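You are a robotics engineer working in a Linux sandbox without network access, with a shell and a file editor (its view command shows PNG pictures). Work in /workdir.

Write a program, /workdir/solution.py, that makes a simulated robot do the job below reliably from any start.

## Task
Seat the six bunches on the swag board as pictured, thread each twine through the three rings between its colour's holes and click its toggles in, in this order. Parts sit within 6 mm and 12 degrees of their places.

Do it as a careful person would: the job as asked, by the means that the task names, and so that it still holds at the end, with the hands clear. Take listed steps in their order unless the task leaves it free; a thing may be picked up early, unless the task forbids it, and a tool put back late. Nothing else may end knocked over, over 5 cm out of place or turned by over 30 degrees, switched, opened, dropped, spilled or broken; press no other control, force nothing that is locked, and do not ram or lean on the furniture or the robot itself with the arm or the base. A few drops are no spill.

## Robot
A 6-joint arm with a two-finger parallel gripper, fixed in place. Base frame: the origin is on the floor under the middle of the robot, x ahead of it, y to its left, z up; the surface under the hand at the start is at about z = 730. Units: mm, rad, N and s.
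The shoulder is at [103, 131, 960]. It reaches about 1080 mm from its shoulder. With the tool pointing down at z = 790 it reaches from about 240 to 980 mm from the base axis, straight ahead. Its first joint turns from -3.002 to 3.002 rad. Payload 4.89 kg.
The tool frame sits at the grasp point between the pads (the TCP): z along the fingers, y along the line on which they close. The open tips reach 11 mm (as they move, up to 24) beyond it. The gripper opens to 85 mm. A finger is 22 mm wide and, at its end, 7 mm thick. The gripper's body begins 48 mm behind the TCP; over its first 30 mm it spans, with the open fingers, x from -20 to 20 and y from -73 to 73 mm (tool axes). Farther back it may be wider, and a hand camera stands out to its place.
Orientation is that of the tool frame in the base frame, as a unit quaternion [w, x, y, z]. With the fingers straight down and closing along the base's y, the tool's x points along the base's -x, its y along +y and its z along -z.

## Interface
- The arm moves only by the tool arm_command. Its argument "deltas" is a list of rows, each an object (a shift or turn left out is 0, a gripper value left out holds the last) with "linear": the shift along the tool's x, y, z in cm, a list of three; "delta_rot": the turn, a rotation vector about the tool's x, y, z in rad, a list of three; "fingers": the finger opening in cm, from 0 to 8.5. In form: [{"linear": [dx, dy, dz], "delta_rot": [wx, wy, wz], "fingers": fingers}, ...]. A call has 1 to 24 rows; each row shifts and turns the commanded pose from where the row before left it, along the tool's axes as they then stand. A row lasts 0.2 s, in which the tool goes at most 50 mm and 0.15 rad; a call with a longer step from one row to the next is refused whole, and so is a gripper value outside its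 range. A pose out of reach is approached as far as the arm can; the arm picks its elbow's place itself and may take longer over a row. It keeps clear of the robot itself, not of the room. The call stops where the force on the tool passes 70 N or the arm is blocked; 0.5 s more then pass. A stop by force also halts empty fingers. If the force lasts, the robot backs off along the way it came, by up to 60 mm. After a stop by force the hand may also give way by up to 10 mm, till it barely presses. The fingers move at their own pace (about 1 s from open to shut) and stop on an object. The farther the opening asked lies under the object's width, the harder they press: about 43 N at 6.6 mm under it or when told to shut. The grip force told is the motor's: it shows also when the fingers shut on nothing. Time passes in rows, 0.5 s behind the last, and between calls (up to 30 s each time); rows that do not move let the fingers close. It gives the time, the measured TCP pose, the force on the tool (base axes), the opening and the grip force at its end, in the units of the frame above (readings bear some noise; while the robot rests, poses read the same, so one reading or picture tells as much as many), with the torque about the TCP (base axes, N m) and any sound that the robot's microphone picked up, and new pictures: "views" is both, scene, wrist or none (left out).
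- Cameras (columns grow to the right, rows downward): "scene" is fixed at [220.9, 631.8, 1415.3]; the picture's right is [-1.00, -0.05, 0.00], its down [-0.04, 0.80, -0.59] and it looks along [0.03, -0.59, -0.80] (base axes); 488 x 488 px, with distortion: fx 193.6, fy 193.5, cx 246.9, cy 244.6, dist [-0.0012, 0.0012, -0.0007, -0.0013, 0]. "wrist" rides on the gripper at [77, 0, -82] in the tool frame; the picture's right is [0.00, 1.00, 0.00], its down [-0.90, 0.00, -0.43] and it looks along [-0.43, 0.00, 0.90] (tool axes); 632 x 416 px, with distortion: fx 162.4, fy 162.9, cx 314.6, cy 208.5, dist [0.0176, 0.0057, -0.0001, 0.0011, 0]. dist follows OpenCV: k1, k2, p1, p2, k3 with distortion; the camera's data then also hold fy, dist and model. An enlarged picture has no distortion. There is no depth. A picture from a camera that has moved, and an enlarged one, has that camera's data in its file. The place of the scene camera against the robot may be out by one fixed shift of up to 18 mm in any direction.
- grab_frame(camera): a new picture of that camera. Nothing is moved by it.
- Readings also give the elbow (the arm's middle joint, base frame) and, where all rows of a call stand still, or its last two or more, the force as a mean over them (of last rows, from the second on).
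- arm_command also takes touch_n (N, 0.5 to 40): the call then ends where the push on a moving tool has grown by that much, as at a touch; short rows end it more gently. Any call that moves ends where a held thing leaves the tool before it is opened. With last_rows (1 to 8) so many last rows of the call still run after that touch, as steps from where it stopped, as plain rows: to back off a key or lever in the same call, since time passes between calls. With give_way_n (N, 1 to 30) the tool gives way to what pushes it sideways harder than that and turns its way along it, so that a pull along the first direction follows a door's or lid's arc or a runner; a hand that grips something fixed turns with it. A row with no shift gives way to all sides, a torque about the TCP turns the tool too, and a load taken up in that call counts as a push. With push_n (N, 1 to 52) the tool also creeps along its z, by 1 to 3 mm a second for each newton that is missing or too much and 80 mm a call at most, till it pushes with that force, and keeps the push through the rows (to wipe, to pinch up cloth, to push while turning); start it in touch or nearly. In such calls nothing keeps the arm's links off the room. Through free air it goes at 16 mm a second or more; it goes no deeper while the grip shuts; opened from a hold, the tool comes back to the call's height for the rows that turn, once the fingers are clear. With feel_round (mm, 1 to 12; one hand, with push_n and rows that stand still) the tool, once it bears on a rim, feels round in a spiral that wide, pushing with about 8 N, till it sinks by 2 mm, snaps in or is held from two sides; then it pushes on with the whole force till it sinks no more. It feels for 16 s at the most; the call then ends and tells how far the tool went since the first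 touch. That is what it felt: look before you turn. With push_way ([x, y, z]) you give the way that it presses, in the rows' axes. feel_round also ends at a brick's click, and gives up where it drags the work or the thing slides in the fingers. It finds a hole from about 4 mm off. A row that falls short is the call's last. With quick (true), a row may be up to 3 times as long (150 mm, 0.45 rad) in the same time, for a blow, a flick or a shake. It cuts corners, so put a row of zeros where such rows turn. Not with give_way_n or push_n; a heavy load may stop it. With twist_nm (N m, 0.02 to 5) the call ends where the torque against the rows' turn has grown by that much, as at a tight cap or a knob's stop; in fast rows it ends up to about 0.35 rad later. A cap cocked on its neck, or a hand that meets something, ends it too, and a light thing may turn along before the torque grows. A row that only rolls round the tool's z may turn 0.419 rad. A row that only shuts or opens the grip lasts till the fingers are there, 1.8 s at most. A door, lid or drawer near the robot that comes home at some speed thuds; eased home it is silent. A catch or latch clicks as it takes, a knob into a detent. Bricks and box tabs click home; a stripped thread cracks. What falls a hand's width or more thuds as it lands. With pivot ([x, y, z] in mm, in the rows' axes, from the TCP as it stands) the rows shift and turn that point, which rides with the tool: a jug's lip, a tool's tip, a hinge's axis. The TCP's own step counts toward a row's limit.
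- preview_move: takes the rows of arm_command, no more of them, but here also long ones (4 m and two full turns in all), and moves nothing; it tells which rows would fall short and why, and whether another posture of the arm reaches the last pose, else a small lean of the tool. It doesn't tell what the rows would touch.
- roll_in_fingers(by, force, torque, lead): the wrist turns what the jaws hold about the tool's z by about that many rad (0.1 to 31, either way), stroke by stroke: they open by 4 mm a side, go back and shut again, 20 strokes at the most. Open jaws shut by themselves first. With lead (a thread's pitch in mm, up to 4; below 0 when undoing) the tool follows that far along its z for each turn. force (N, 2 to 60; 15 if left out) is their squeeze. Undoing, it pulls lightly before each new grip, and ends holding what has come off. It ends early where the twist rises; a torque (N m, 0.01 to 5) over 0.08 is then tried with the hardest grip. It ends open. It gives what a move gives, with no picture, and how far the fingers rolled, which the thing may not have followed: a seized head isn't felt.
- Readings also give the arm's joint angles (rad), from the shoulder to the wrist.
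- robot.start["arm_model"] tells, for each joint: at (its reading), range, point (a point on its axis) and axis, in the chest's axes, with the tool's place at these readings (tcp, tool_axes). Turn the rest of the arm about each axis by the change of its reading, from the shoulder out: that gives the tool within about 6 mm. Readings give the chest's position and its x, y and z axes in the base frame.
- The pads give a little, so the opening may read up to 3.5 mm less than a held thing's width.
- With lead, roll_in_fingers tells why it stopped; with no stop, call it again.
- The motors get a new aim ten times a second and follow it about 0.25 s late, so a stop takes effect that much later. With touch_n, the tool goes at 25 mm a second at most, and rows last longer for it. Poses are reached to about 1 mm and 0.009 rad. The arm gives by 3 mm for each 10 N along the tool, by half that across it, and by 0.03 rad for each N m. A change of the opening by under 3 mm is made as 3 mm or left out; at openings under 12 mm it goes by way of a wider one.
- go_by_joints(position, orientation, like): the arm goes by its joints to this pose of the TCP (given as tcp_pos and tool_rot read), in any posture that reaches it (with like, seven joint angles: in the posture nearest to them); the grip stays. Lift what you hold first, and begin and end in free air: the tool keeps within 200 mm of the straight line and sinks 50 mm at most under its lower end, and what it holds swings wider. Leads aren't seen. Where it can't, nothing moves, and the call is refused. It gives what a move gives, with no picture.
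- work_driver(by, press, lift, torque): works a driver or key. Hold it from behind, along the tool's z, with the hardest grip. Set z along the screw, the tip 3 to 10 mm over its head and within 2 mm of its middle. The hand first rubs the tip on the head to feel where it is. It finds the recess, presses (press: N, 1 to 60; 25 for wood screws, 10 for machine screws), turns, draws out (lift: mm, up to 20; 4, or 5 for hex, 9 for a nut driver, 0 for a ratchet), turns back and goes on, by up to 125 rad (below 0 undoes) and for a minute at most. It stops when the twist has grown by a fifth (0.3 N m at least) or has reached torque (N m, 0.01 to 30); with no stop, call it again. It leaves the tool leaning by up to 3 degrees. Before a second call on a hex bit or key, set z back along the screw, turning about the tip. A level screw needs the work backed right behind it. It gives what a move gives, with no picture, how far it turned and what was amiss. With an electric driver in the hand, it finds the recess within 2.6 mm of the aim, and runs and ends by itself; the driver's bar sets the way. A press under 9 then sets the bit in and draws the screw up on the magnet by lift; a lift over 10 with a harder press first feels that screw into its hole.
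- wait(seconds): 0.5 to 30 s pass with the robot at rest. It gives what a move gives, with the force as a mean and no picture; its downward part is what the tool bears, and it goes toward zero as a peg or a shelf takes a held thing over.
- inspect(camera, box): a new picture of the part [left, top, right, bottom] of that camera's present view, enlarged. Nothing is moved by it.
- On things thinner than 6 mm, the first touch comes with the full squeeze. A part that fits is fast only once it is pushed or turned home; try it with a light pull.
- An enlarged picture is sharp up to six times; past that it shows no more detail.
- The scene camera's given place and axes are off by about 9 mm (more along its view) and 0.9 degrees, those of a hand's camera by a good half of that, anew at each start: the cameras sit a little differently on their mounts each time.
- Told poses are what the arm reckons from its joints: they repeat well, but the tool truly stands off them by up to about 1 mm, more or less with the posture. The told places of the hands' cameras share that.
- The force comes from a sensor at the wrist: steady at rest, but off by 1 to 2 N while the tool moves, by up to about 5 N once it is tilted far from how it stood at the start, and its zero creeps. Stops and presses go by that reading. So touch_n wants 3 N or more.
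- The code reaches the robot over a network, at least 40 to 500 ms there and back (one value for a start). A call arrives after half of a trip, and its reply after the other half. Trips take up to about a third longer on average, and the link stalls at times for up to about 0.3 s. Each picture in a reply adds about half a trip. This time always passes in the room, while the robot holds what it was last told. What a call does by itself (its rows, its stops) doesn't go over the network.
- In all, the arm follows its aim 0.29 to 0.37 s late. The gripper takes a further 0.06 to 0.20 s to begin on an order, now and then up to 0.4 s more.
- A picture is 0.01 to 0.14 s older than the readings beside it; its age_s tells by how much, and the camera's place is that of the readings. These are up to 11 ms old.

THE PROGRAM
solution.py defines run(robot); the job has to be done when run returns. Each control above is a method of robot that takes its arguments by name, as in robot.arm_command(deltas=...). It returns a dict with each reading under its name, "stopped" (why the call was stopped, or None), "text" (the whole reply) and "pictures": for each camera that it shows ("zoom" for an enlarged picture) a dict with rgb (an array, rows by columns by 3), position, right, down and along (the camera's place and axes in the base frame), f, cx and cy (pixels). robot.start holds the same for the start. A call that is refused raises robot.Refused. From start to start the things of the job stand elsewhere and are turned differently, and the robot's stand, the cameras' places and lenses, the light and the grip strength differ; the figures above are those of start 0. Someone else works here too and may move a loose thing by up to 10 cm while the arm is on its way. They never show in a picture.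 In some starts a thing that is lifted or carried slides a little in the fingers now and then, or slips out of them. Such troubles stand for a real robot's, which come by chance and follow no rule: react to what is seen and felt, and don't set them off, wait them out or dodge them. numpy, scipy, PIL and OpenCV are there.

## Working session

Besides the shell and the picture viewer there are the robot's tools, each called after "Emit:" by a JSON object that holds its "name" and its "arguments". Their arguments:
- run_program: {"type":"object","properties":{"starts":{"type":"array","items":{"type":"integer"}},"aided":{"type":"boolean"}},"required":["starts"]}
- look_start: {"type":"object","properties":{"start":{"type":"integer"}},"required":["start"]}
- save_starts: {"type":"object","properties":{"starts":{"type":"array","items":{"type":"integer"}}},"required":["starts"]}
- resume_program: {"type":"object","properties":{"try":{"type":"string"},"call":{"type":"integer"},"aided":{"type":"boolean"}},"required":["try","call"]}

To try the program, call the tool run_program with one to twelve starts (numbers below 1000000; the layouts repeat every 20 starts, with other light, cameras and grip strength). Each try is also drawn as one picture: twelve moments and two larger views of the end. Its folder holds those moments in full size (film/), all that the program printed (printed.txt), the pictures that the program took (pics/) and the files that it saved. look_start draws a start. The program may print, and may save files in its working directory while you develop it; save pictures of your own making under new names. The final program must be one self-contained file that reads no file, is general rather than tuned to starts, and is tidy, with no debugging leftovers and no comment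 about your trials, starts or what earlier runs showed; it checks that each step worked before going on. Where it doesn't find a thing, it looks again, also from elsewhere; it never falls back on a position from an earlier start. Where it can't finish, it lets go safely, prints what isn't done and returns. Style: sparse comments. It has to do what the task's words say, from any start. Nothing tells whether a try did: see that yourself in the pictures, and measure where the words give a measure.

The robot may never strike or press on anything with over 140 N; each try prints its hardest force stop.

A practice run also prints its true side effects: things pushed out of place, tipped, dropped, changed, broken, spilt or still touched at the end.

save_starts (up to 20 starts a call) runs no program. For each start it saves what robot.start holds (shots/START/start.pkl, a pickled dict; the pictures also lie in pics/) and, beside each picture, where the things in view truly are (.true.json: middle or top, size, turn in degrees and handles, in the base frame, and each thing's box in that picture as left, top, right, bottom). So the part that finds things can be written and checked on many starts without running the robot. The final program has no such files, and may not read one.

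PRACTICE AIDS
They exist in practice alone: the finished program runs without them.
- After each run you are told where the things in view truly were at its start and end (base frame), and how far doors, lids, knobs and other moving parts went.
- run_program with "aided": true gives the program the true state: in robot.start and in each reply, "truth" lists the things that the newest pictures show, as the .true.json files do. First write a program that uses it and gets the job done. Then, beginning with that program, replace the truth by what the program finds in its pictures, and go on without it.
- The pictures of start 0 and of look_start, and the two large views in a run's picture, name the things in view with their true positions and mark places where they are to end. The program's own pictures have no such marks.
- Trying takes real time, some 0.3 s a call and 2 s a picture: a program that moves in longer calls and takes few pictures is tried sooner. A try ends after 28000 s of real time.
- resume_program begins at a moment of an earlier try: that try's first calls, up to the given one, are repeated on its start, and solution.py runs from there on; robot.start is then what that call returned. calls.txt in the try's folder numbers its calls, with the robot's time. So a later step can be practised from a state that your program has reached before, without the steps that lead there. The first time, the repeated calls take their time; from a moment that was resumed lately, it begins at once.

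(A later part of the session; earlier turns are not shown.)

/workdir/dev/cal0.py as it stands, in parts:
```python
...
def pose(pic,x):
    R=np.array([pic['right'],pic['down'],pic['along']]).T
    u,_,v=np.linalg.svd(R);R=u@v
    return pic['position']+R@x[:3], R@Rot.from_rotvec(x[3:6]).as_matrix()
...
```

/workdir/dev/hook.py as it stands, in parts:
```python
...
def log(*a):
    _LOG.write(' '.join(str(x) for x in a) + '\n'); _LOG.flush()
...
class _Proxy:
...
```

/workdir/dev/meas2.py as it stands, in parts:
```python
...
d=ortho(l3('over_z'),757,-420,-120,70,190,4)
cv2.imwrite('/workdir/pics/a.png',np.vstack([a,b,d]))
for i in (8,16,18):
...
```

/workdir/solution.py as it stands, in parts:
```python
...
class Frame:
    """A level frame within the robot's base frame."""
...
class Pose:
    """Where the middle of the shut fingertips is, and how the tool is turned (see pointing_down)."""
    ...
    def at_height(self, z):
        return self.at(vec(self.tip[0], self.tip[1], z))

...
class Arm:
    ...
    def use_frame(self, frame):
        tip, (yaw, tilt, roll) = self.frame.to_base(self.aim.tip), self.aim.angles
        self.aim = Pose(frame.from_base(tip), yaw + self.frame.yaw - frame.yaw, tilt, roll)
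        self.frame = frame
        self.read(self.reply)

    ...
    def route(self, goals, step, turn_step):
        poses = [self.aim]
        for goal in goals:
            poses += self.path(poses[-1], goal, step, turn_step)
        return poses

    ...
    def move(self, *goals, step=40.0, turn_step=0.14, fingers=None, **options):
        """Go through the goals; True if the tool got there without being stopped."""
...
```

```bash
cd /workdir && cat src/e_arm.py src/f_locate.py dev/hook.py dev/e5.py dev/e6.py dev/data.py dev/mont.py
```

```text
# ---------------------------------------------------------------- the arm

class Pose:
    """Where the middle of the shut fingertips is, and how the tool is turned (see pointing_down)."""

    def __init__(self, tip, yaw, tilt=0.0, roll=0.0):
        self.tip, self.angles = np.array(tip, float), vec(yaw, tilt, roll)
        self.axes = pointing_down(yaw, tilt, roll)
        self.tcp = self.tip - TIP * self.axes[:, 2]

    @classmethod
    def of(cls, tip, axes):
        yaw = heading(np.cross(UP, axes[:, 1]))
        rest = pointing_down(yaw).T @ axes
        return cls(tip, yaw, np.arctan2(rest[0, 2], rest[0, 0]), np.arctan2(rest[2, 1], rest[1, 1]))

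    @classmethod
    def viewing(cls, target, distance, yaw, slant=0.0, tilt=0.0, roll=0.0):
        """The camera is that far from the target; a positive slant puts it toward the fingers in the picture."""
        axes = pointing_down(yaw, tilt, roll)
        eye = target - distance * axes @ vec(-np.sin(slant), 0, np.cos(slant))
        return cls(eye + axes @ (TIP * UP - CAMERA_IN_TOOL), yaw, tilt, roll)

    def at(self, tip):
        return Pose(tip, *self.angles)

    def shifted(self, shift):
        return self.at(self.tip + shift)

    def at_height(self, z):
        return self.at(vec(self.tip[0], self.tip[1], z))

    def to_tool(self, points):
        return (points - self.tip) @ self.axes

    def from_tool(self, points):
        return self.tip + points @ self.axes.T

    def hand(self, opening):
        """The gripper as convex solids."""
        gap, solids = opening / 2, []
        for side in (-1, 1):
            pad = box_corners((-11.3, 11.3), (gap - 0.3, gap + 7.5), (0.3, -38))
            back = np.vstack([box_corners((-9, 9), (gap + 5, gap + 13), (-10,)),
                              box_corners((-14, 14), (gap + 3, gap + 22), (-40,))])
            links = np.vstack([box_corners((-20, 20), (gap - 1, gap + 36), (-36,)),
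                               box_corners((-22, 22), (0, 75), (-85,))])
            solids += [self.from_tool(part * vec(1, side, 1)) for part in (pad, back, links)]
        return solids


class Arm:
    def __init__(self, robot):
        self.robot, self.frame, self.mount = robot, Frame(), np.zeros(6)
        self.lens = robot.start["pictures"]["wrist"]
        self.shoulder = np.array(robot.start["arm_model"]["point"][0], float)
        self.read(robot.start)
        self.aim = self.pose
        self.sounds = ""

    def read(self, reply):
        self.reply = reply
        w, x, y, z = reply["tool_rot"]
        axes = self.frame.axes.T @ Rotation.from_quat([x, y, z, w]).as_matrix()
        self.pose = Pose.of(self.frame.from_base(reply["tcp_pos"]) + TIP * axes[:, 2], axes)
        self.force = np.array(reply["force"]) @ self.frame.axes
        self.opening = reply["opening"]
        return reply

    def use_frame(self, frame):
        tip, (yaw, tilt, roll) = self.frame.to_base(self.aim.tip), self.aim.angles
        self.aim = Pose(frame.from_base(tip), yaw + self.frame.yaw - frame.yaw, tilt, roll)
        self.frame = frame
        self.read(self.reply)

    def easy_yaw(self, tip):
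        """The tool's yaw at which the last joint is in the middle of its range."""
        x, y, _ = self.frame.to_base(tip) - self.shoulder
        return np.pi + np.arctan2(y, x) - np.arcsin(min(134 / np.hypot(x, y), 1)) - self.frame.yaw

    def twist(self, pose):
        return wrap(pose.angles[0] - self.easy_yaw(pose.tip))

    def path(self, start, goal, step, turn_step):
        change = goal.angles - start.angles
        change[0] = self.twist(goal) - self.twist(start) + wrap(self.easy_yaw(goal.tip) - self.easy_yaw(start.tip))
        way = np.linalg.norm(goal.tip - start.tip) + TIP * np.abs(change[1:]).sum()
        way += TIP * abs(change[0]) * max(np.abs(start.angles[1:]).sum(), np.abs(goal.angles[1:]).sum())
        count = int(np.ceil(max(way / step, np.abs(change).sum() / turn_step, 1)))
        return [Pose(start.tip + (goal.tip - start.tip) * share, *(start.angles + change * share))
                for share in np.arange(1, count + 1) / count]

    def route(self, goals, step, turn_step):
        poses = [self.aim]
        for goal in goals:
            poses += self.path(poses[-1], goal, step, turn_step)
        return poses

    @staticmethod
    def rows(poses):
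        return [{"linear": ((b.tcp - a.tcp) @ a.axes / 10).tolist(), "delta_rot": rotvec_of(a.axes.T @ b.axes).tolist()}
                for a, b in zip(poses, poses[1:])]

    def move(self, *goals, step=40.0, turn_step=0.14, fingers=None, **options):
        """Go through the goals; True if the tool got there without being stopped."""
        poses = self.route(goals, step, turn_step)
        rows = self.rows(poses) + ([] if options else [{}])
        if fingers is not None:
            rows[0]["fingers"] = fingers / 10
        for first in range(0, len(rows), 24):
            reply = self.read(self.robot.arm_command(deltas=rows[first:first + 24], **options))
            aim = poses[min(first + 24, len(poses) - 1)]
            off, tilted = self.pose.tip - aim.tip, rotvec_of(self.pose.axes @ aim.axes.T)
            if reply["stopped"] or np.linalg.norm(off) > 3.5 or np.linalg.norm(tilted) > 0.04:
                self.aim = self.pose
                return False
        self.aim = Pose.of(aim.tip + 0.5 * off, turn(0.3 * tilted) @ aim.axes)
        return True

    def set_fingers(self, opening):
        self.read(self.robot.arm_command(deltas=[{"fingers": opening / 10}]))
        return self.opening

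    def wait(self, seconds=0.5):
        return self.read(self.robot.wait(seconds=seconds))

    def camera(self):
        """A view without a picture, for where the hand camera now stands."""
        start = self.robot.start
        w, x, y, z = start["tool_rot"]
        change = self.frame.axes @ self.pose.axes @ Rotation.from_quat([x, y, z, w]).as_matrix().T
        moved = {name: change @ self.lens[name] for name in ("right", "down", "along")}
        moved["position"] = self.frame.to_base(self.pose.tcp) + change @ (self.lens["position"] - start["tcp_pos"])
        return View({**self.lens, **moved}, self.frame, self.mount)

    def look(self, points=None, margin=0.0):
        """The hand camera's picture, enlarged to the given points and a margin round them."""
        if points is None:
            return self.view_of(self.robot.grab_frame(camera="wrist")["pictures"]["wrist"])
        points = np.atleast_2d(points)
        pixels = self.camera().project(np.vstack([points + margin * side for side in np.vstack([np.eye(3), -np.eye(3)])]))
        size = np.array(self.lens["rgb"].shape[1::-1], float)
        low, high = np.clip(pixels.min(0), 0, size), np.clip(pixels.max(0), 0, size)
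        half = size / 2 * np.clip(((high - low) / size).max(), 1 / 6, 1)
        middle = np.clip((low + high) / 2, half, size - half)
        box = [int(round(value)) for value in (*(middle - half), *(middle + half))]
        return self.view_of(self.robot.inspect(camera="wrist", box=box)["pictures"]["zoom"])

    def view_of(self, picture):
        return View(picture, self.frame, self.mount, self.pose.hand(self.opening))


# ---------------------------------------------------------------- the job

TO_RAIL = np.pi / 2


def locate_board(arm):
    """Find the board, then measure it and the hand camera's mounting on the four discs."""
    views = [View(picture, Frame()) for picture in arm.robot.start["pictures"].values()]
    for attempt in range(4):
        for guess in board_guesses(views):
            arm.use_frame(guess)
            arm.move(Pose((40 * attempt, 0, 230 + 30 * attempt), TO_RAIL), fingers=30)
            ends = vec((-470, HOLE_V, RAIL_TOP), (0, HOLE_V, RAIL_TOP), (470, HOLE_V, RAIL_TOP))
            frame = frame_from_discs([arm.look(ends[:2], 60), arm.look(ends[1:], 60)], guess)
            if frame is not None:
                arm.use_frame(frame)
                if measure_board(arm):
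                    return
            views.append(View(arm.look().picture, Frame()))
        views.append(View(arm.robot.grab_frame(camera="scene")["pictures"]["scene"], Frame()))
    raise Failed("the swag board was not found")


def measure_board(arm):
    middle = vec(0, HOLE_V, RAIL_TOP)
    stations = [((1, 2), Pose.viewing(middle, 250, TO_RAIL)),
                ((0,), Pose.viewing(hole_place(0), 160, TO_RAIL)),
                ((1, 2), Pose.viewing(middle, 175, 0.15, 0.2, -0.45)),
                ((1, 2), Pose.viewing(middle, 150, TO_RAIL, -0.2)),
                ((1, 2), Pose.viewing(middle, 175, np.pi - 0.15, 0.2, -0.45)),
                ((3,), Pose.viewing(hole_place(3), 160, TO_RAIL))]
    sightings = []
    for holes, station in stations:
        arm.move(station)
        view = arm.look([hole_place(hole) for hole in holes], 28)
        for hole in holes:
            sightings += [(view.picture, hole, rim) for place, rim in find_discs(view, HOLES[hole][0])
                          if np.linalg.norm(place - hole_place(hole)) < 25]
    if len(sightings) < 8 or not {0, 3} & {hole for _, hole, _ in sightings}:
        return False
    frame, mount, misfit = calibrate(sightings, arm.frame)
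    if misfit > 0.6:
        return False
    arm.mount = mount
    arm.use_frame(frame)
    return True



# ======== development hooks ========
import pickle, time, os, sys, traceback
np.set_printoptions(suppress=True, precision=1, linewidth=200)
_LOG = open('log.txt', 'w')
def log(*a):
    _LOG.write(' '.join(str(x) for x in a) + '\n'); _LOG.flush()
class _Dev: arm=None; truth=[]; n=0; calls=0
def _who():
    return '/'.join(f.name for f in traceback.extract_stack()[:-2] if f.name not in ('<module>','run','_run','<listcomp>','<lambda>') and f.filename==_who.__code__.co_filename)[-60:]
def things(word=''):
    a=_Dev.arm
    return [(t['name'].replace('ringed ','').replace(' bunch',''), a.frame.from_base(t['centre']), None if 'yaw' not in t else round(float(np.degrees(wrap(np.radians(t['yaw'])-a.frame.yaw)))), t.get('tilt')) for t in _Dev.truth if word in t['name']]
class _Proxy:
    def __init__(s, r): s._r=r; s.start=r.start; s.Refused=r.Refused
    def __getattr__(s, k):
        def f(**kw):
            rep=getattr(s._r,k)(**kw); _Dev.calls+=1
            if rep.get('truth') is not None and rep.get('pictures'): _Dev.truth=rep['truth']
            extra=[l for l in rep['text'].split('\n') if 'sound' in l or 'heard' in l]
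            if extra: log('   SOUND',extra)
            return rep
        return f
def show(p): return f'{p.middle} r{np.degrees(p.roll):.0f} p{np.degrees(p.pitch):.1f} y{np.degrees(wrap(p.yaw)):.1f} s{p.score:.2f}'
def _wrap():
    init,move,look,setf=Arm.__init__,Arm.move,Arm.look,Arm.set_fingers
    def _init(s,r): _Dev.arm=s; init(s,r)
    def _move(s,*g,**k):
        ok=move(s,*g,**k); e=s.pose.tip-g[-1].tip
        log(f'#{_Dev.calls} move',g[-1].tip,np.round(np.degrees(g[-1].angles)),'err',e,'F',s.force,'o',s.opening,'' if ok else 'STOP '+str(s.reply['stopped'])[:70],s.reply['t'])
        return ok
    def _setf(s,o):
        r=setf(s,o); log(f'#{_Dev.calls} fingers',o,r,s.reply['grasp_force'],'F',s.force); return r
    def _look(s,*a,**k):
        v=look(s,*a,**k); _Dev.n+=1; v.n=_Dev.n
        pic={a:b for a,b in v.picture.items() if a!='rgb'}
        cv2.imwrite(f'v{v.n:03d}.jpg',v.rgb[:,:,::-1],[cv2.IMWRITE_JPEG_QUALITY,97,cv2.IMWRITE_JPEG_SAMPLING_FACTOR,cv2.IMWRITE_JPEG_SAMPLING_FACTOR_444])
        pickle.dump(dict(pic=pic,origin=s.frame.origin,yaw=s.frame.yaw,mount=s.mount,tip=s.pose.tip,angles=s.pose.angles,opening=s.opening,truth=things(),who=_who(),tag=getattr(_Dev,'tag','')),open(f'v{v.n:03d}.pkl','wb'))
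        log(f'#{_Dev.calls} look v{v.n:03d}',_who()); return v
    Arm.__init__,Arm.move,Arm.look,Arm.set_fingers=_init,_move,_look,_setf
_wrap()
def run(robot):
    arm=Arm(_Proxy(robot)); locate_board(arm)
    log('FRAME',arm.frame.origin.round(2).tolist(),np.degrees(arm.frame.yaw),arm.mount.round(4).tolist())
    dst=dict(willow=-275,bud=-185,berry=-95,fern=95,heather=185,eucalyptus=275)
    def ring(n):
        t=things(n)
        log('   T',t)
        if not t: return None
        _,p,y,tl=t[0]; y=np.radians(y+90)
        return p+51.8*vec(np.cos(y),np.sin(y),0),y,tl
    for n in ('fern','bud','eucalyptus','willow','heather','berry'):
      for attempt in range(2):
        _Dev.tag=n+' survey'
        arm.move(Pose((0,-40,230),TO_RAIL),fingers=30); arm.look(vec((-340,-170,0),(340,-170,0),(340,150,0),(-340,150,0)),20)
        r=ring(n)
        if r is None: break
        p,y,tl=r
        _Dev.tag=n+' above'
        flip=abs(arm.twist(Pose(p,y)))>2.3
        arm.move(Pose.viewing(p-30*vec(np.cos(y),np.sin(y),0),170,y+np.pi*flip,0.1)); arm.look(p-30*vec(np.cos(y),np.sin(y),0),70)
        r=ring(n)
        if r is None: continue
        p,y,tl=r
        g=Pose(p+2*UP,y+np.pi*flip)
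        _Dev.tag=n+' pre'
        arm.move(g.shifted(45*UP)); arm.look(p,50); r=ring(n)
        if r is None or np.linalg.norm(r[0]-p)>4: continue
        arm.move(g,step=20); arm.set_fingers(0); _Dev.tag=n+' held'; arm.look(p,30); ring(n)
        if arm.opening<3: arm.move(g.shifted(45*UP),fingers=30); continue
        arm.move(g.shifted(42*UP),step=20); _Dev.tag=n+' lifted'; arm.look(arm.pose.tip,30); ring(n)
        s=Pose((dst[n],SEAT_V,20.2),TO_RAIL+np.pi*flip)
        if flip and abs(arm.twist(s))>2.95: log('TWIST',arm.twist(s))
        arm.move(s.shifted(42*UP)); _Dev.tag=n+' carried'; arm.look(arm.pose.tip,30); ring(n)
        if arm.opening<3: arm.move(s.shifted(45*UP),fingers=30); arm.look(); ring(n); continue
        arm.move(s.shifted(20*UP)); arm.move(s.shifted(-2*UP),step=4,touch_n=5); arm.set_fingers(20); arm.move(s.shifted(45*UP),step=20)
        _Dev.tag=n+' seated'; arm.look(s.tip,50); ring(n)
        break
    _Dev.tag='end'
    arm.move(Pose((0,-40,230),TO_RAIL),fingers=30); arm.look(vec((-400,-170,0),(400,-170,0),(400,150,0),(-400,150,0)),20); log(things())
def run(robot):
    arm=Arm(_Proxy(robot)); arm.use_frame(Frame((495,-25,741),np.pi/2)); arm.move(arm.aim.at_height(150)); measure_board(arm)
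    log('FRAME',arm.frame.origin.round(2).tolist(),np.degrees(arm.frame.yaw),arm.mount.round(4).tolist())
    rings=[Part((u,128.5,RING_HEIGHT,0,0,TO_RAIL)) for u in SLOTS]
    PI=np.pi
    # finger against the rail
    arm.move(Pose((30,120,60),PI),fingers=15)
    for z in (12,6,2):
        arm.move(Pose((30,121,z),PI),step=20); arm.move(Pose((30,132,z),PI),step=1.5,touch_n=3); log('TOUCH',z,arm.pose.tip,arm.opening); arm.move(Pose((30,121,z),PI))
    arm.move(arm.aim.at_height(60))
    for i in (5,4):
        views=[]
        for du in (-70,70):
            arm.move(Pose.viewing(rings[i].middle+vec(du,-20,0),150,TO_RAIL,0.1)); views.append(arm.look(rings[i].middle-vec(0,20,0),45))
        rings[i]=fit_bunch(views,rings[i]); log('RING',show(rings[i]),things('bunch'))
    def see(spot,yaw):
        views=[]
        side=vec(-np.sin(yaw),np.cos(yaw),0)
        for s in (-50,50):
            arm.move(Pose.viewing(spot+s*side,155,yaw,0.15),fingers=26); views.append(arm.look(spot,35))
        sp=min(toggle_spots(views[0],'blue',rings),key=lambda p:np.linalg.norm(p-spot))
        t=toggle_at_spot(views,'blue',rings,sp); log('TOG',show(t),'pin',t.at((20,0,0)),things('blue toggle')); return t
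    t=see(vec(343,-135,6.5),-PI/2)
    th=np.radians(27)
    for k in (5,4):
        ring=rings[k]
        tilt=-th
        corner=t.at((-2.5,0,0))+vec(0,0,1.2-t.middle[2])
        g=Pose((0,0,0),t.yaw,tilt); g=g.at(corner-11*g.axes[:,0])
        arm.move(g.at_height(50),fingers=21); arm.move(g,step=15); arm.set_fingers(0)
        g=arm.pose; v=arm.look(t.middle,30)
        h=fit_toggle(ToggleMatch([v],'blue',rings,t.middle),t.place,2.0,(1,1,0,1,0,1)); log('HELD',show(h),things('blue toggle'))
        rel=g.to_tool(h.middle); log(rel)
        def holding(mid,yaw,tilt):
            p=Pose((0,0,0),yaw,tilt); return p.at(mid-p.axes@rel)
        if k==5:
            arm.move(arm.aim.shifted(22*UP),step=15); arm.move(holding(vec(345,0,28),-2.3,tilt),holding(vec(335,124,28),PI,tilt),step=20)
        else: arm.move(arm.aim.shifted(10*UP),step=15)
        vv=ring.middle[1]-3
        arm.move(holding(vec(ring.middle[0]+34,vv,11.5),PI,0),step=15); v=arm.look(arm.pose.tip,40); log(things('blue toggle'))
        arm.move(holding(vec(ring.middle[0]+22,vv,10.8),PI,0),holding(vec(ring.middle[0]+7,vv,12),PI,0),step=4,touch_n=3); v=arm.look(arm.pose.tip,40); log(things('blue toggle'))
        arm.set_fingers(18.2); v=arm.look(arm.pose.tip,40); log(things('blue toggle'))
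        arm.move(arm.aim.at_height(50),step=10)
        t=see(ring.middle-4*UP,PI)
        pin=t.at((20,0,0))
        roll=0.5 if pin[1]>126 else 0
        p=Pose((0,0,0),PI,0,roll); log('rollz',p.axes[:,2])
        tip=vec(ring.middle[0]-4.6-11,pin[1],pin[2])+3.5*p.axes[:,2]
        g=p.at(tip)
        arm.move(g.shifted(-45*g.axes[:,2]),fingers=14); arm.move(g,step=5,touch_n=3); arm.set_fingers(0);  v=arm.look(arm.pose.tip,40); log(things('blue toggle'))
        g=arm.pose; rel=g.to_tool(t.middle)
        def holding(mid,yaw,tilt,roll):
            p=Pose((0,0,0),yaw,tilt,roll); return p.at(mid-p.axes@rel)
        u=ring.middle[0]
        arm.move(holding(vec(u+3,ring.middle[1]-1,17),PI,-t.pitch*0.7,0),holding(vec(u-25,125,17),PI,-t.pitch,0),holding(vec(u-42,121,10),PI,-t.pitch,0),step=8); v=arm.look(arm.pose.tip,40); log(things('blue toggle'))
        arm.set_fingers(14); arm.move(arm.aim.at_height(50),step=10)
        t=see(vec(u-40,121,6.5),PI)
    arm.move(Pose((200,60,150),TO_RAIL)); arm.look(vec((400,-170,0),(50,150,0)),20); log(things())
import glob,pickle,os,time,sys
for f in sorted(glob.glob('/workdir/src/[a-e]_*.py')): exec(compile(open(f).read(),f,'exec'))
np.set_printoptions(suppress=True,precision=1,linewidth=200)
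def loadv(f):
    d=pickle.load(open(f,'rb')); pic=dict(d['pic']); pic['rgb']=cv2.imread(f[:-3]+'jpg')[:,:,::-1].copy()
    v=View(pic,Frame(d['origin'],d['yaw']),d['mount']); v.d=d; v.name=f.split('/')[-2]+'/'+f.split('/')[-1][:-4]
    v.pose=Pose(d['tip'],*d['angles']); v.hand=v.pose.hand(d['opening']); v.opening=d['opening']; return v
def select(pat,test):
    return [f for f in sorted(glob.glob('/workdir/runs/'+pat+'/v*.pkl')) if test(pickle.load(open(f,'rb')))]
def sheet(ims,cols,scale,out='a',names=None):
    ims=[np.ascontiguousarray(i if i.ndim==3 else np.dstack([i]*3)) for i in ims]
    H=max(j.shape[0] for j in ims);Wd=max(j.shape[1] for j in ims)
    ims=[cv2.resize(cv2.copyMakeBorder(i,0,H-i.shape[0],0,Wd-i.shape[1],0),None,fx=scale,fy=scale,interpolation=cv2.INTER_AREA) for i in ims]
    if names:
        for n,i in zip(names,ims): cv2.putText(i,str(n),(3,12),0,0.4,(255,255,0),1,cv2.LINE_AA)
    while len(ims)%cols: ims.append(np.zeros_like(ims[0]))
    cv2.imwrite(f'/workdir/pics/{out}.png',np.vstack([np.hstack(ims[i:i+cols]) for i in range(0,len(ims),cols)])[:,:,::-1])
import sys,cv2,numpy as np
def m(names,out,cols=2,scale=1.0):
    ims=[cv2.imread(n if n.endswith('.png') else n+'.png') for n in names]
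    for n,i in zip(names,ims): cv2.putText(i,n.split('/')[-1][-24:],(4,16),0,0.55,(0,255,255),1,cv2.LINE_AA)
    H=max(j.shape[0] for j in ims);Wd=max(j.shape[1] for j in ims)
    ims=[cv2.copyMakeBorder(i,0,H-i.shape[0],0,Wd-i.shape[1],0) for i in ims]
    while len(ims)%cols: ims.append(np.zeros_like(ims[0]))
    im=np.vstack([np.hstack(ims[i:i+cols]) for i in range(0,len(ims),cols)])
    if scale!=1: im=cv2.resize(im,None,fx=scale,fy=scale,interpolation=cv2.INTER_AREA)
    cv2.imwrite(out,im)
if __name__=='__main__':
    m(sys.argv[4:],'/workdir/pics/'+sys.argv[1]+'.png',int(sys.argv[2]),float(sys.argv[3]))
```

```bash
cd /workdir && ls runs runs/009_start3 | head -80 && cat runs/009_start3/log.txt; ls start0/pics; cat runs/009_start3/printed.txt | tail -30
```

```text
runs:
002_start1
003_start3
004_start3
005_start3
006_start3
008_start0
008_start1
008_start10
008_start16
008_start18
008_start2
009_start3

runs/009_start3:
calls.txt
film
film.png
log.txt
pics
printed.txt
solution.py
v001.jpg
v001.pkl
v002.jpg
v002.pkl
v003.jpg
v003.pkl
v004.jpg
v004.pkl
v005.jpg
v005.pkl
v006.jpg
v006.pkl
v007.jpg
v007.pkl
v008.jpg
v008.pkl
v009.jpg
v009.pkl
v010.jpg
v010.pkl
v011.jpg
v011.pkl
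v012.jpg
v012.pkl
v013.jpg
v013.pkl
v014.jpg
v014.pkl
v015.jpg
v015.pkl
v016.jpg
v016.pkl
v017.jpg
v017.pkl
v018.jpg
v018.pkl
v019.jpg
v019.pkl
v020.jpg
v020.pkl
v021.jpg
v021.pkl
v022.jpg
v022.pkl
#1 move [200.6  -0.3 150. ] [-270.    0.    0.] err [-0.8 -0.5  0.2] F [-0.1  0.3  0.8] o 20.0  121.5
#2 move [ -0.  81. 160.] [90.  0.  0.] err [-0.5 -0.1 -0.3] F [ 0.3 -0.1  0. ] o 20.0  123.6
#3 look v001 measure_board
#4 move [-345.   81.   70.] [90.  0.  0.] err [-0.5 -0.  -1.2] F [-0.7 -0.1  0.6] o 20.0  126.5
#5 look v002 measure_board
#6 move [ -9.4 156.6  93.4] [  9. -26.   0.] err [-64.8 -14.7  -4.9] F [-0.9 -0.9  0. ] o 20.0 STOP None 129.7
#7 look v003 measure_board
#8 move [-0.  51.2 57. ] [90.  0.  0.] err [ 0.2 -0.7 -0.1] F [-0.1  0.7 -0.5] o 20.0  133.0
#9 look v004 measure_board
#10 move [  9.4 156.6  93.4] [171. -26.   0.] err [-0.2 -0.3  0.6] F [0.6 0.2 0.5] o 20.0  136.9
#11 look v005 measure_board
#12 move [345.  81.  70.] [90.  0.  0.] err [ 0.2 -0.1  0.2] F [-0.6 -0.1  0. ] o 20.0  140.7
#13 look v006 measure_board
FRAME [494.85, -25.42, 740.99] 89.97367962301234 [3.4624, -0.2548, -3.0722, 0.004, 0.0038, 0.0107]
#14 move [ 30. 120.  60.] [180.   0.   0.] err [-0.3  0.4  1. ] F [0.1 0.4 0.6] o 14.7  144.3
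#15 move [ 30. 121.  12.] [180.   0.   0.] err [ 0.1 -0.3 -0.3] F [0.3 0.3 0.6] o 14.7  145.9
#16 move [ 30. 132.  12.] [180.   0.   0.] err [ 0.  -4.1  0.1] F [ 0.3 -1.2 -0.6] o 14.7 STOP stopped in row 7: the force on the tool changed by as much as was aske 148.0
TOUCH 12 [ 30.  127.9  12.1] 14.7
#17 move [ 30. 121.  12.] [180.   0.   0.] err [ 0.5  0.3 -0.1] F [0.2 0.3 0.2] o 14.7  149.1
#18 move [ 30. 121.   6.] [180.   0.   0.] err [-0.4 -0.2 -0.3] F [-0.2  0.6  0.5] o 14.7  150.3
#19 move [ 30. 132.   6.] [180.   0.   0.] err [ -0.3 -10.1   0.1] F [-0.2 -1.3  0.5] o 14.5 STOP stopped in row 4: the force on the tool changed by as much as was aske 151.6
TOUCH 6 [ 29.7 121.9   6.1] 14.5
#20 move [ 30. 121.   6.] [180.   0.   0.] err [0.2 0.2 0.1] F [0.1 0.6 0. ] o 14.7  152.8
#21 move [ 30. 121.   2.] [180.   0.   0.] err [0.2 0.5 0.7] F [-0.2  2.6  1.8] o 14.5  153.9
#22 move [ 30. 132.   2.] [180.   0.   0.] err [  0.  -10.5   0.3] F [-0.2 -0.3  0.4] o 14.5 STOP stopped in row 3: the force on the tool changed by as much as was aske 155.1
TOUCH 2 [ 30.  121.5   2.3] 14.5
#23 move [ 30. 121.   2.] [180.   0.   0.] err [-0.1  0.6 -0.4] F [0.  0.  2.8] o 14.5  156.3
#24 move [ 30.  121.3  60. ] [-180.    0.   -0.] err [ 0.1  0.1 -0.4] F [-0.1  0.6  0.1] o 14.7  157.7
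#25 move [205.   46.5  61.5] [90.  0.  0.] err [-0.3 -0.7 -0.5] F [-0.1 -0.4  0.4] o 14.7  161.1
#26 look v007 
#27 move [345.   46.5  61.5] [90.  0.  0.] err [ 0.3  0.  -0.1] F [-0.5 -0.6 -0.1] o 14.7  162.9
#28 look v008 
RING [275.3 129.5  17.6] r0 p-0.4 y90.1 s0.80 [('willow', array([-274.6,   76.7,   18. ]), 0, 0), ('bud', array([-185.6,   75.8,   18. ]), 0, 0), ('berry', array([-94.6,  76.8,  18. ]), 0, 0), ('fern', array([95.4, 76.9, 18. ]), 0, 0), ('heather', array([185.4,  76.9,  18. ]), 0, 0), ('eucalyptus', array([275.4,  77. ,  18. ]), 0, 0)]
#29 move [115.   46.5  61.5] [90.  0.  0.] err [-0.5  0.   0.2] F [-0.   0.6 -0.2] o 14.7  165.4
#30 look v009 
#31 move [255.   46.5  61.5] [90.  0.  0.] err [ 0.3  0.1 -0.6] F [-0.4  0.1  0.2] o 14.7  167.3
#32 look v010 
RING [185.2 129.   17.9] r0 p-0.6 y90.0 s0.80 [('willow', array([-274.6,   76.7,   18. ]), 0, 0), ('bud', array([-185.6,   75.8,   18. ]), 0, 0), ('berry', array([-94.6,  76.8,  18. ]), 0, 0), ('fern', array([95.4, 76.9, 18. ]), 0, 0), ('heather', array([185.4,  76.9,  18. ]), 0, 0), ('eucalyptus', array([275.4,  77. ,  18. ]), 0, 0)]
#33 move [293.  -81.2  53.8] [-90.   0.   0.] err [-0.8 -0.1  0.6] F [-0.1  1.   0.3] o 26.0  173.2
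#34 look v011 see
#35 move [393.  -81.2  53.8] [-90.   0.   0.] err [ 0.3 -0.4  0.3] F [-0.3  0.1 -0.2] o 26.0  175.0
#36 look v012 see
TOG [ 343.4 -134.9    7.4] r17 p-1.0 y-91.3 s0.99 pin [ 342.9 -154.9    7. ] [('blue toggle', array([ 387.5, -138. ,    6. ]), 0, 90), ('blue toggle', array([ 343.5, -138. ,    6. ]), 0, 90)]
#37 move [ 343.6 -122.6   50. ] [269. -27.   0.] err [-0.   0.4 -0.4] F [ 0.5 -0.9  0.7] o 20.7  177.2
#38 move [ 343.6 -122.6    6.2] [269. -27.   0.] err [ 0.1  0.4 -0.2] F [ 0.7 -0.4  1.1] o 20.7  178.7
#39 fingers 0 14.7 31.3 F [ 0.7 -0.2  1.2]
#40 look v013 
HELD [ 342.7 -135.8    7.4] r1 p-1.0 y-89.4 s0.66 [('blue toggle', array([ 387.5, -138. ,    6. ]), 0, 90), ('blue toggle', array([ 343.5, -138. ,    7. ]), -1, 90)]
[11.6  0.8 -7.2]
#41 move [ 343.7 -122.4   28.1] [-91. -27.   0.] err [ 0.1 -0.2  0.4] F [ 0.5 -0.7  1. ] o 14.7  181.6
#42 move [348.5 123.2  26.9] [180. -27.   0.] err [-0.1 -0.5  0.4] F [0.1 0.4 0.6] o 14.7  185.6
#43 move [320.9 125.8   4.3] [180.   0.   0.] err [ 3.3 -1.2  5.9] F [ 7.6 -0.4 12.9] o 14.7 STOP None 187.3
#44 look v014 
[('blue toggle', array([ 387.5, -138. ,    6. ]), 0, 90), ('blue toggle', array([309.4, 125. ,  18. ]), -90, 116)]
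#45 move [293.9 125.8   4.8] [180.   0.   0.] err [29.3 -0.9  5.4] F [-0.1 -0.   0.1] o 14.7 STOP stopped in row 3: the force on the tool changed by as much as was aske 188.5
#46 look v015 
[('blue toggle', array([ 387.5, -138. ,    6. ]), 0, 90), ('blue toggle', array([309.4, 125. ,  18. ]), -90, 117)]
#47 fingers 18.2 18.4 0.2 F [0.1 0.3 0.6]
#48 look v016 
[('blue toggle', array([ 387.5, -138. ,    6. ]), 0, 90), ('blue toggle', array([305.4, 122. ,   6. ]), -90, 90)]
#49 move [323.2 124.9  50. ] [180.  -0.  -0.] err [ 0.4 -0.2 -0.1] F [-0.2  0.3 -0.6] o 18.9  191.6
#50 move [329.2 179.5  60.8] [180.   0.   0.] err [ 0.4 -0.2 -0.4] F [ 0.  -0.1  0. ] o 25.5  193.0
#51 look v017 see
#52 move [329.2  79.5  60.8] [180.   0.   0.] err [-0.1  0.2 -0.1] F [-0.1  0.8  0. ] o 25.5  194.6
#53 look v018 see
TOG [311.2 123.3  12.4] r-4 p-28.2 y-167.0 s1.49 pin [294.  119.3   3. ] [('blue toggle', array([ 387.5, -138. ,    6. ]), 0, 90), ('blue toggle', array([305.4, 122. ,   6. ]), -90, 90)]
rollz [ 0.  0. -1.]
#54 move [259.7 119.3  44.5] [180.   0.   0.] err [-0.  -0.3  0.4] F [ 0.1  0.1 -0.2] o 13.6  196.7
#55 move [259.7 119.3  -0.5] [180.   0.   0.] err [ 0.4 -1.2 16.9] F [-0.2 -0.3  1.1] o 13.6 STOP stopped in row 9: the force on the tool changed by as much as was aske 199.0
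#56 fingers 0 0.0 25.9 F [-0.3 -0.1  0.2]
#57 look v019 
[('blue toggle', array([ 387.5, -138. ,    6. ]), 0, 90), ('blue toggle', array([305.4, 122. ,   6. ]), -90, 90)]
#58 move [189.5 116.7  38. ] [180.  28.   0.] err [-0.5  0.8  0.7] F [-0.1 -0.6  0.3] o 0.0  204.0
#59 look v020 
[('blue toggle', array([ 387.5, -138. ,    6. ]), 0, 90), ('blue toggle', array([305.4, 122. ,   6. ]), -90, 90)]
#60 fingers 14 14.0 0.0 F [ 0.  -0.9  0.2]
#61 move [189.3 117.1  50. ] [180.  28.   0.] err [ 0.1  0.3 -0. ] F [-0.5 -0.4 -0.3] o 14.0  206.6
#62 move [289.2 171.   53.8] [180.   0.   0.] err [ 0.2  0.2 -0.4] F [-0.5 -0.2  0.3] o 26.0  208.4
#63 look v021 see
#64 move [289.2  71.   53.8] [180.   0.   0.] err [ 0.2  0.3 -0.2] F [-0.2  0.1 -0.2] o 26.0  210.0
#65 look v022 see
000_scene.json
000_scene.png
000_wrist.json
000_wrist.png
Traceback (most recent call last):
  File "solution.py", line 861, in run
    t=see(vec(u-40,121,6.5),PI)
  File "solution.py", line 825, in see
    sp=min(toggle_spots(views[0],'blue',rings),key=lambda p:np.linalg.norm(p-spot))
ValueError: min() iterable argument is empty
```

View /workdir/start0/pics/000_wrist.png

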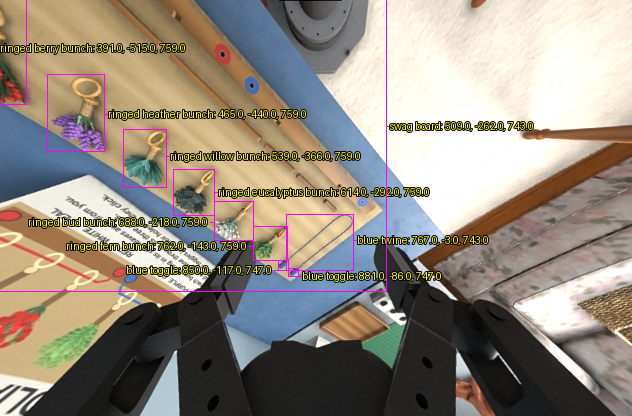

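```bash
cd /workdir && cat > dev/sh.py <<'EOF'
import sys,cv2,numpy as np
# usage: sh.py run cols scale n n n
run=sys.argv[1]; cols=int(sys.argv[2]); scale=float(sys.argv[3])
ims=[]
for n in sys.argv[4:]:
    r=run
    if ':' in n: r,n=n.split(':')
    i=cv2.imread(f'/workdir/runs/{r}/v{int(n):03d}.jpg'); ims.append((n,i))
H=max(j.shape[0] for _,j in ims);Wd=max(j.shape[1] for _,j in ims)
out=[]
for n,i in ims:
    i=cv2.resize(cv2.copyMakeBorder(i,0,H-i.shape[0],0,Wd-i.shape[1],0),None,fx=scale,fy=scale,interpolation=cv2.INTER_AREA)
    cv2.putText(i,n,(3,14),0,0.5,(0,255,255),1,cv2.LINE_AA); out.append(i)
while len(out)%cols: out.append(np.zeros_like(out[0]))
cv2.imwrite('/workdir/pics/a.png',np.vstack([np.hstack(out[i:i+cols]) for i in range(0,len(out),cols)]))
EOF
python3 dev/sh.py 009_start3 3 0.7 7 11 13 14 16 17; ls runs/005_start3 runs/006_start3 | head -40; sed -n 1,5p runs/009_start3/calls.txt
```

```text
runs/005_start3:
all.pkl
all.png
berry0.pkl
berry0.png
berry1.pkl
berry1.png
berry2.pkl
berry2.png
berry3.pkl
berry3.png
bud0.pkl
bud0.png
bud1.pkl
bud1.png
bud2.pkl
bud2.png
bud3.pkl
bud3.png
calls.txt
eucalyptus0.pkl
eucalyptus0.png
eucalyptus1.pkl
eucalyptus1.png
eucalyptus2.pkl
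eucalyptus2.png
eucalyptus3.pkl
eucalyptus3.png
fern0.pkl
fern0.png
fern1.pkl
fern1.png
fern2.pkl
fern2.png
fern3.pkl
fern3.png
film
film.png
heather0.pkl
heather0.png
1 2.1 s arm_command
2 4.1 s arm_command
3 5.0 s arm_command
4 7.6 s arm_command
5 8.7 s wait
```

View /workdir/pics/a.png

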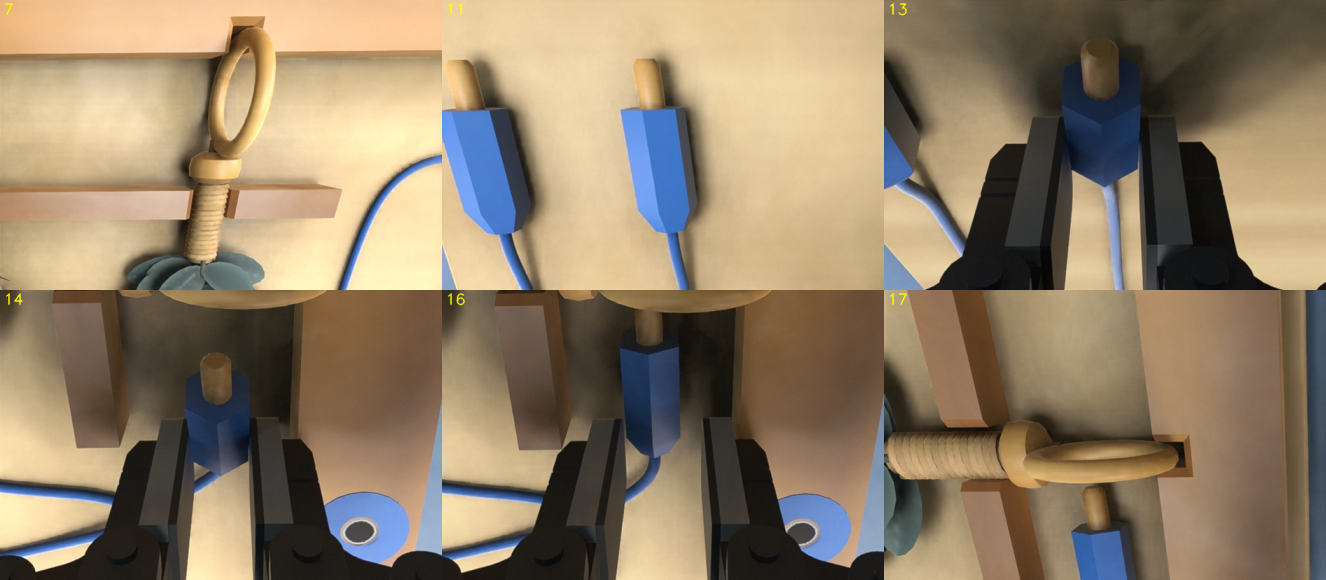

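```bash
cd /workdir && cat > dev/e7.py <<'EOF'
def run(robot):
    arm=Arm(_Proxy(robot)); arm.use_frame(Frame((494.85,-25.42,741),np.pi/2)); arm.move(arm.aim.at_height(150))
    log(robot.start['arm_model']); log([k for k in robot.start])
    PI=np.pi
    # finger profile against the thick rail's back (v=174) and end (u=380)
    arm.move(Pose((-250,200,60),PI),fingers=15)
    for z in (13,11,10,9,8,6,3,0,-4,-8):
        arm.move(Pose((-250,204,z),PI),step=20); arm.move(Pose((-250,180,z),PI),step=1.5,touch_n=3); log('TOUCH back',z,16-arm.pose.tip[2],arm.pose.tip[1]-174-arm.opening/2,arm.opening,arm.force); arm.move(Pose((-250,204,z),PI))
    arm.move(arm.aim.at_height(60))
    for yaw,tilt in ((PI/2,0.9),(0,0.9),(PI,0.9),(-PI/2,-0.66),(0,-0.66),(PI,-0.66),(PI/2,-0.66)):
        g=Pose((28,158,40),yaw,tilt)
        rows=arm.rows(arm.route([g.at_height(100),g],200,0.5))
        r=robot.preview_move(deltas=rows)
        log('PREVIEW',yaw,tilt,len(rows),{k:v for k,v in r.items() if k!='pictures'})
EOF
cat src/[a-f]_*.py dev/hook.py dev/e7.py > solution.py
```

```text
(no output)
```

Emit:
{"name": "resume_program", "arguments": {"try": "005_start3", "call": 97, "aided": true}}

```text
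start 3: the program ran to its end; ended at 177 s after 40 calls; force stops 0; side effects: none; picture: runs/010_start3/film.png
truly, at the start (base frame, mm): ringed willow bunch middle [590.0, -78.0, 759.0], turned 90.0 degrees; ringed bud bunch middle [590.0, 132.0, 759.0], turned 90.0 degrees; ringed berry bunch middle [590.0, -288.0, 759.0], turned 90.0 degrees; ringed fern bunch middle [590.0, 238.0, 759.0], turned 90.0 degrees; ringed heather bunch middle [590.0, -182.0, 759.0], turned 90.0 degrees; ringed eucalyptus bunch middle [590.0, 28.0, 759.0], turned 90.0 degrees; red twine middle [495.0, -390.0, 743.0]; red toggle middle [633.0, -412.0, 747.0], turned 90.0 degrees; red toggle middle [633.0, -368.0, 747.0], turned 90.0 degrees; blue twine middle [495.0, 340.0, 743.0]; blue toggle middle [633.0, 362.0, 747.0], turned 90.0 degrees; blue toggle middle [633.0, 318.0, 747.0], turned 90.0 degrees; swag board middle [495.0, -25.0, 743.0], turned 90.0 degrees
truly, at the end (base frame, mm): ringed willow bunch middle [418.0, -300.0, 759.0], turned 90.0 degrees; ringed bud bunch middle [419.0, -211.0, 759.0], turned 90.0 degrees; ringed berry bunch middle [418.0, -120.0, 759.0], turned 90.0 degrees; ringed fern bunch middle [418.0, 70.0, 759.0], turned 90.0 degrees; ringed heather bunch middle [418.0, 160.0, 759.0], turned 90.0 degrees; ringed eucalyptus bunch middle [418.0, 250.0, 759.0], turned 90.0 degrees; red twine middle [495.0, -390.0, 743.0]; red toggle middle [634.0, -412.0, 747.0], turned 90.0 degrees; red toggle middle [634.0, -368.0, 747.0], turned 90.0 degrees; blue twine middle [495.0, 340.0, 743.0]; blue toggle middle [633.0, 362.0, 747.0], turned 90.0 degrees; blue toggle middle [633.0, 318.0, 747.0], turned 90.0 degrees; swag board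 middle [495.0, -25.0, 743.0], turned 90.0 degrees
```

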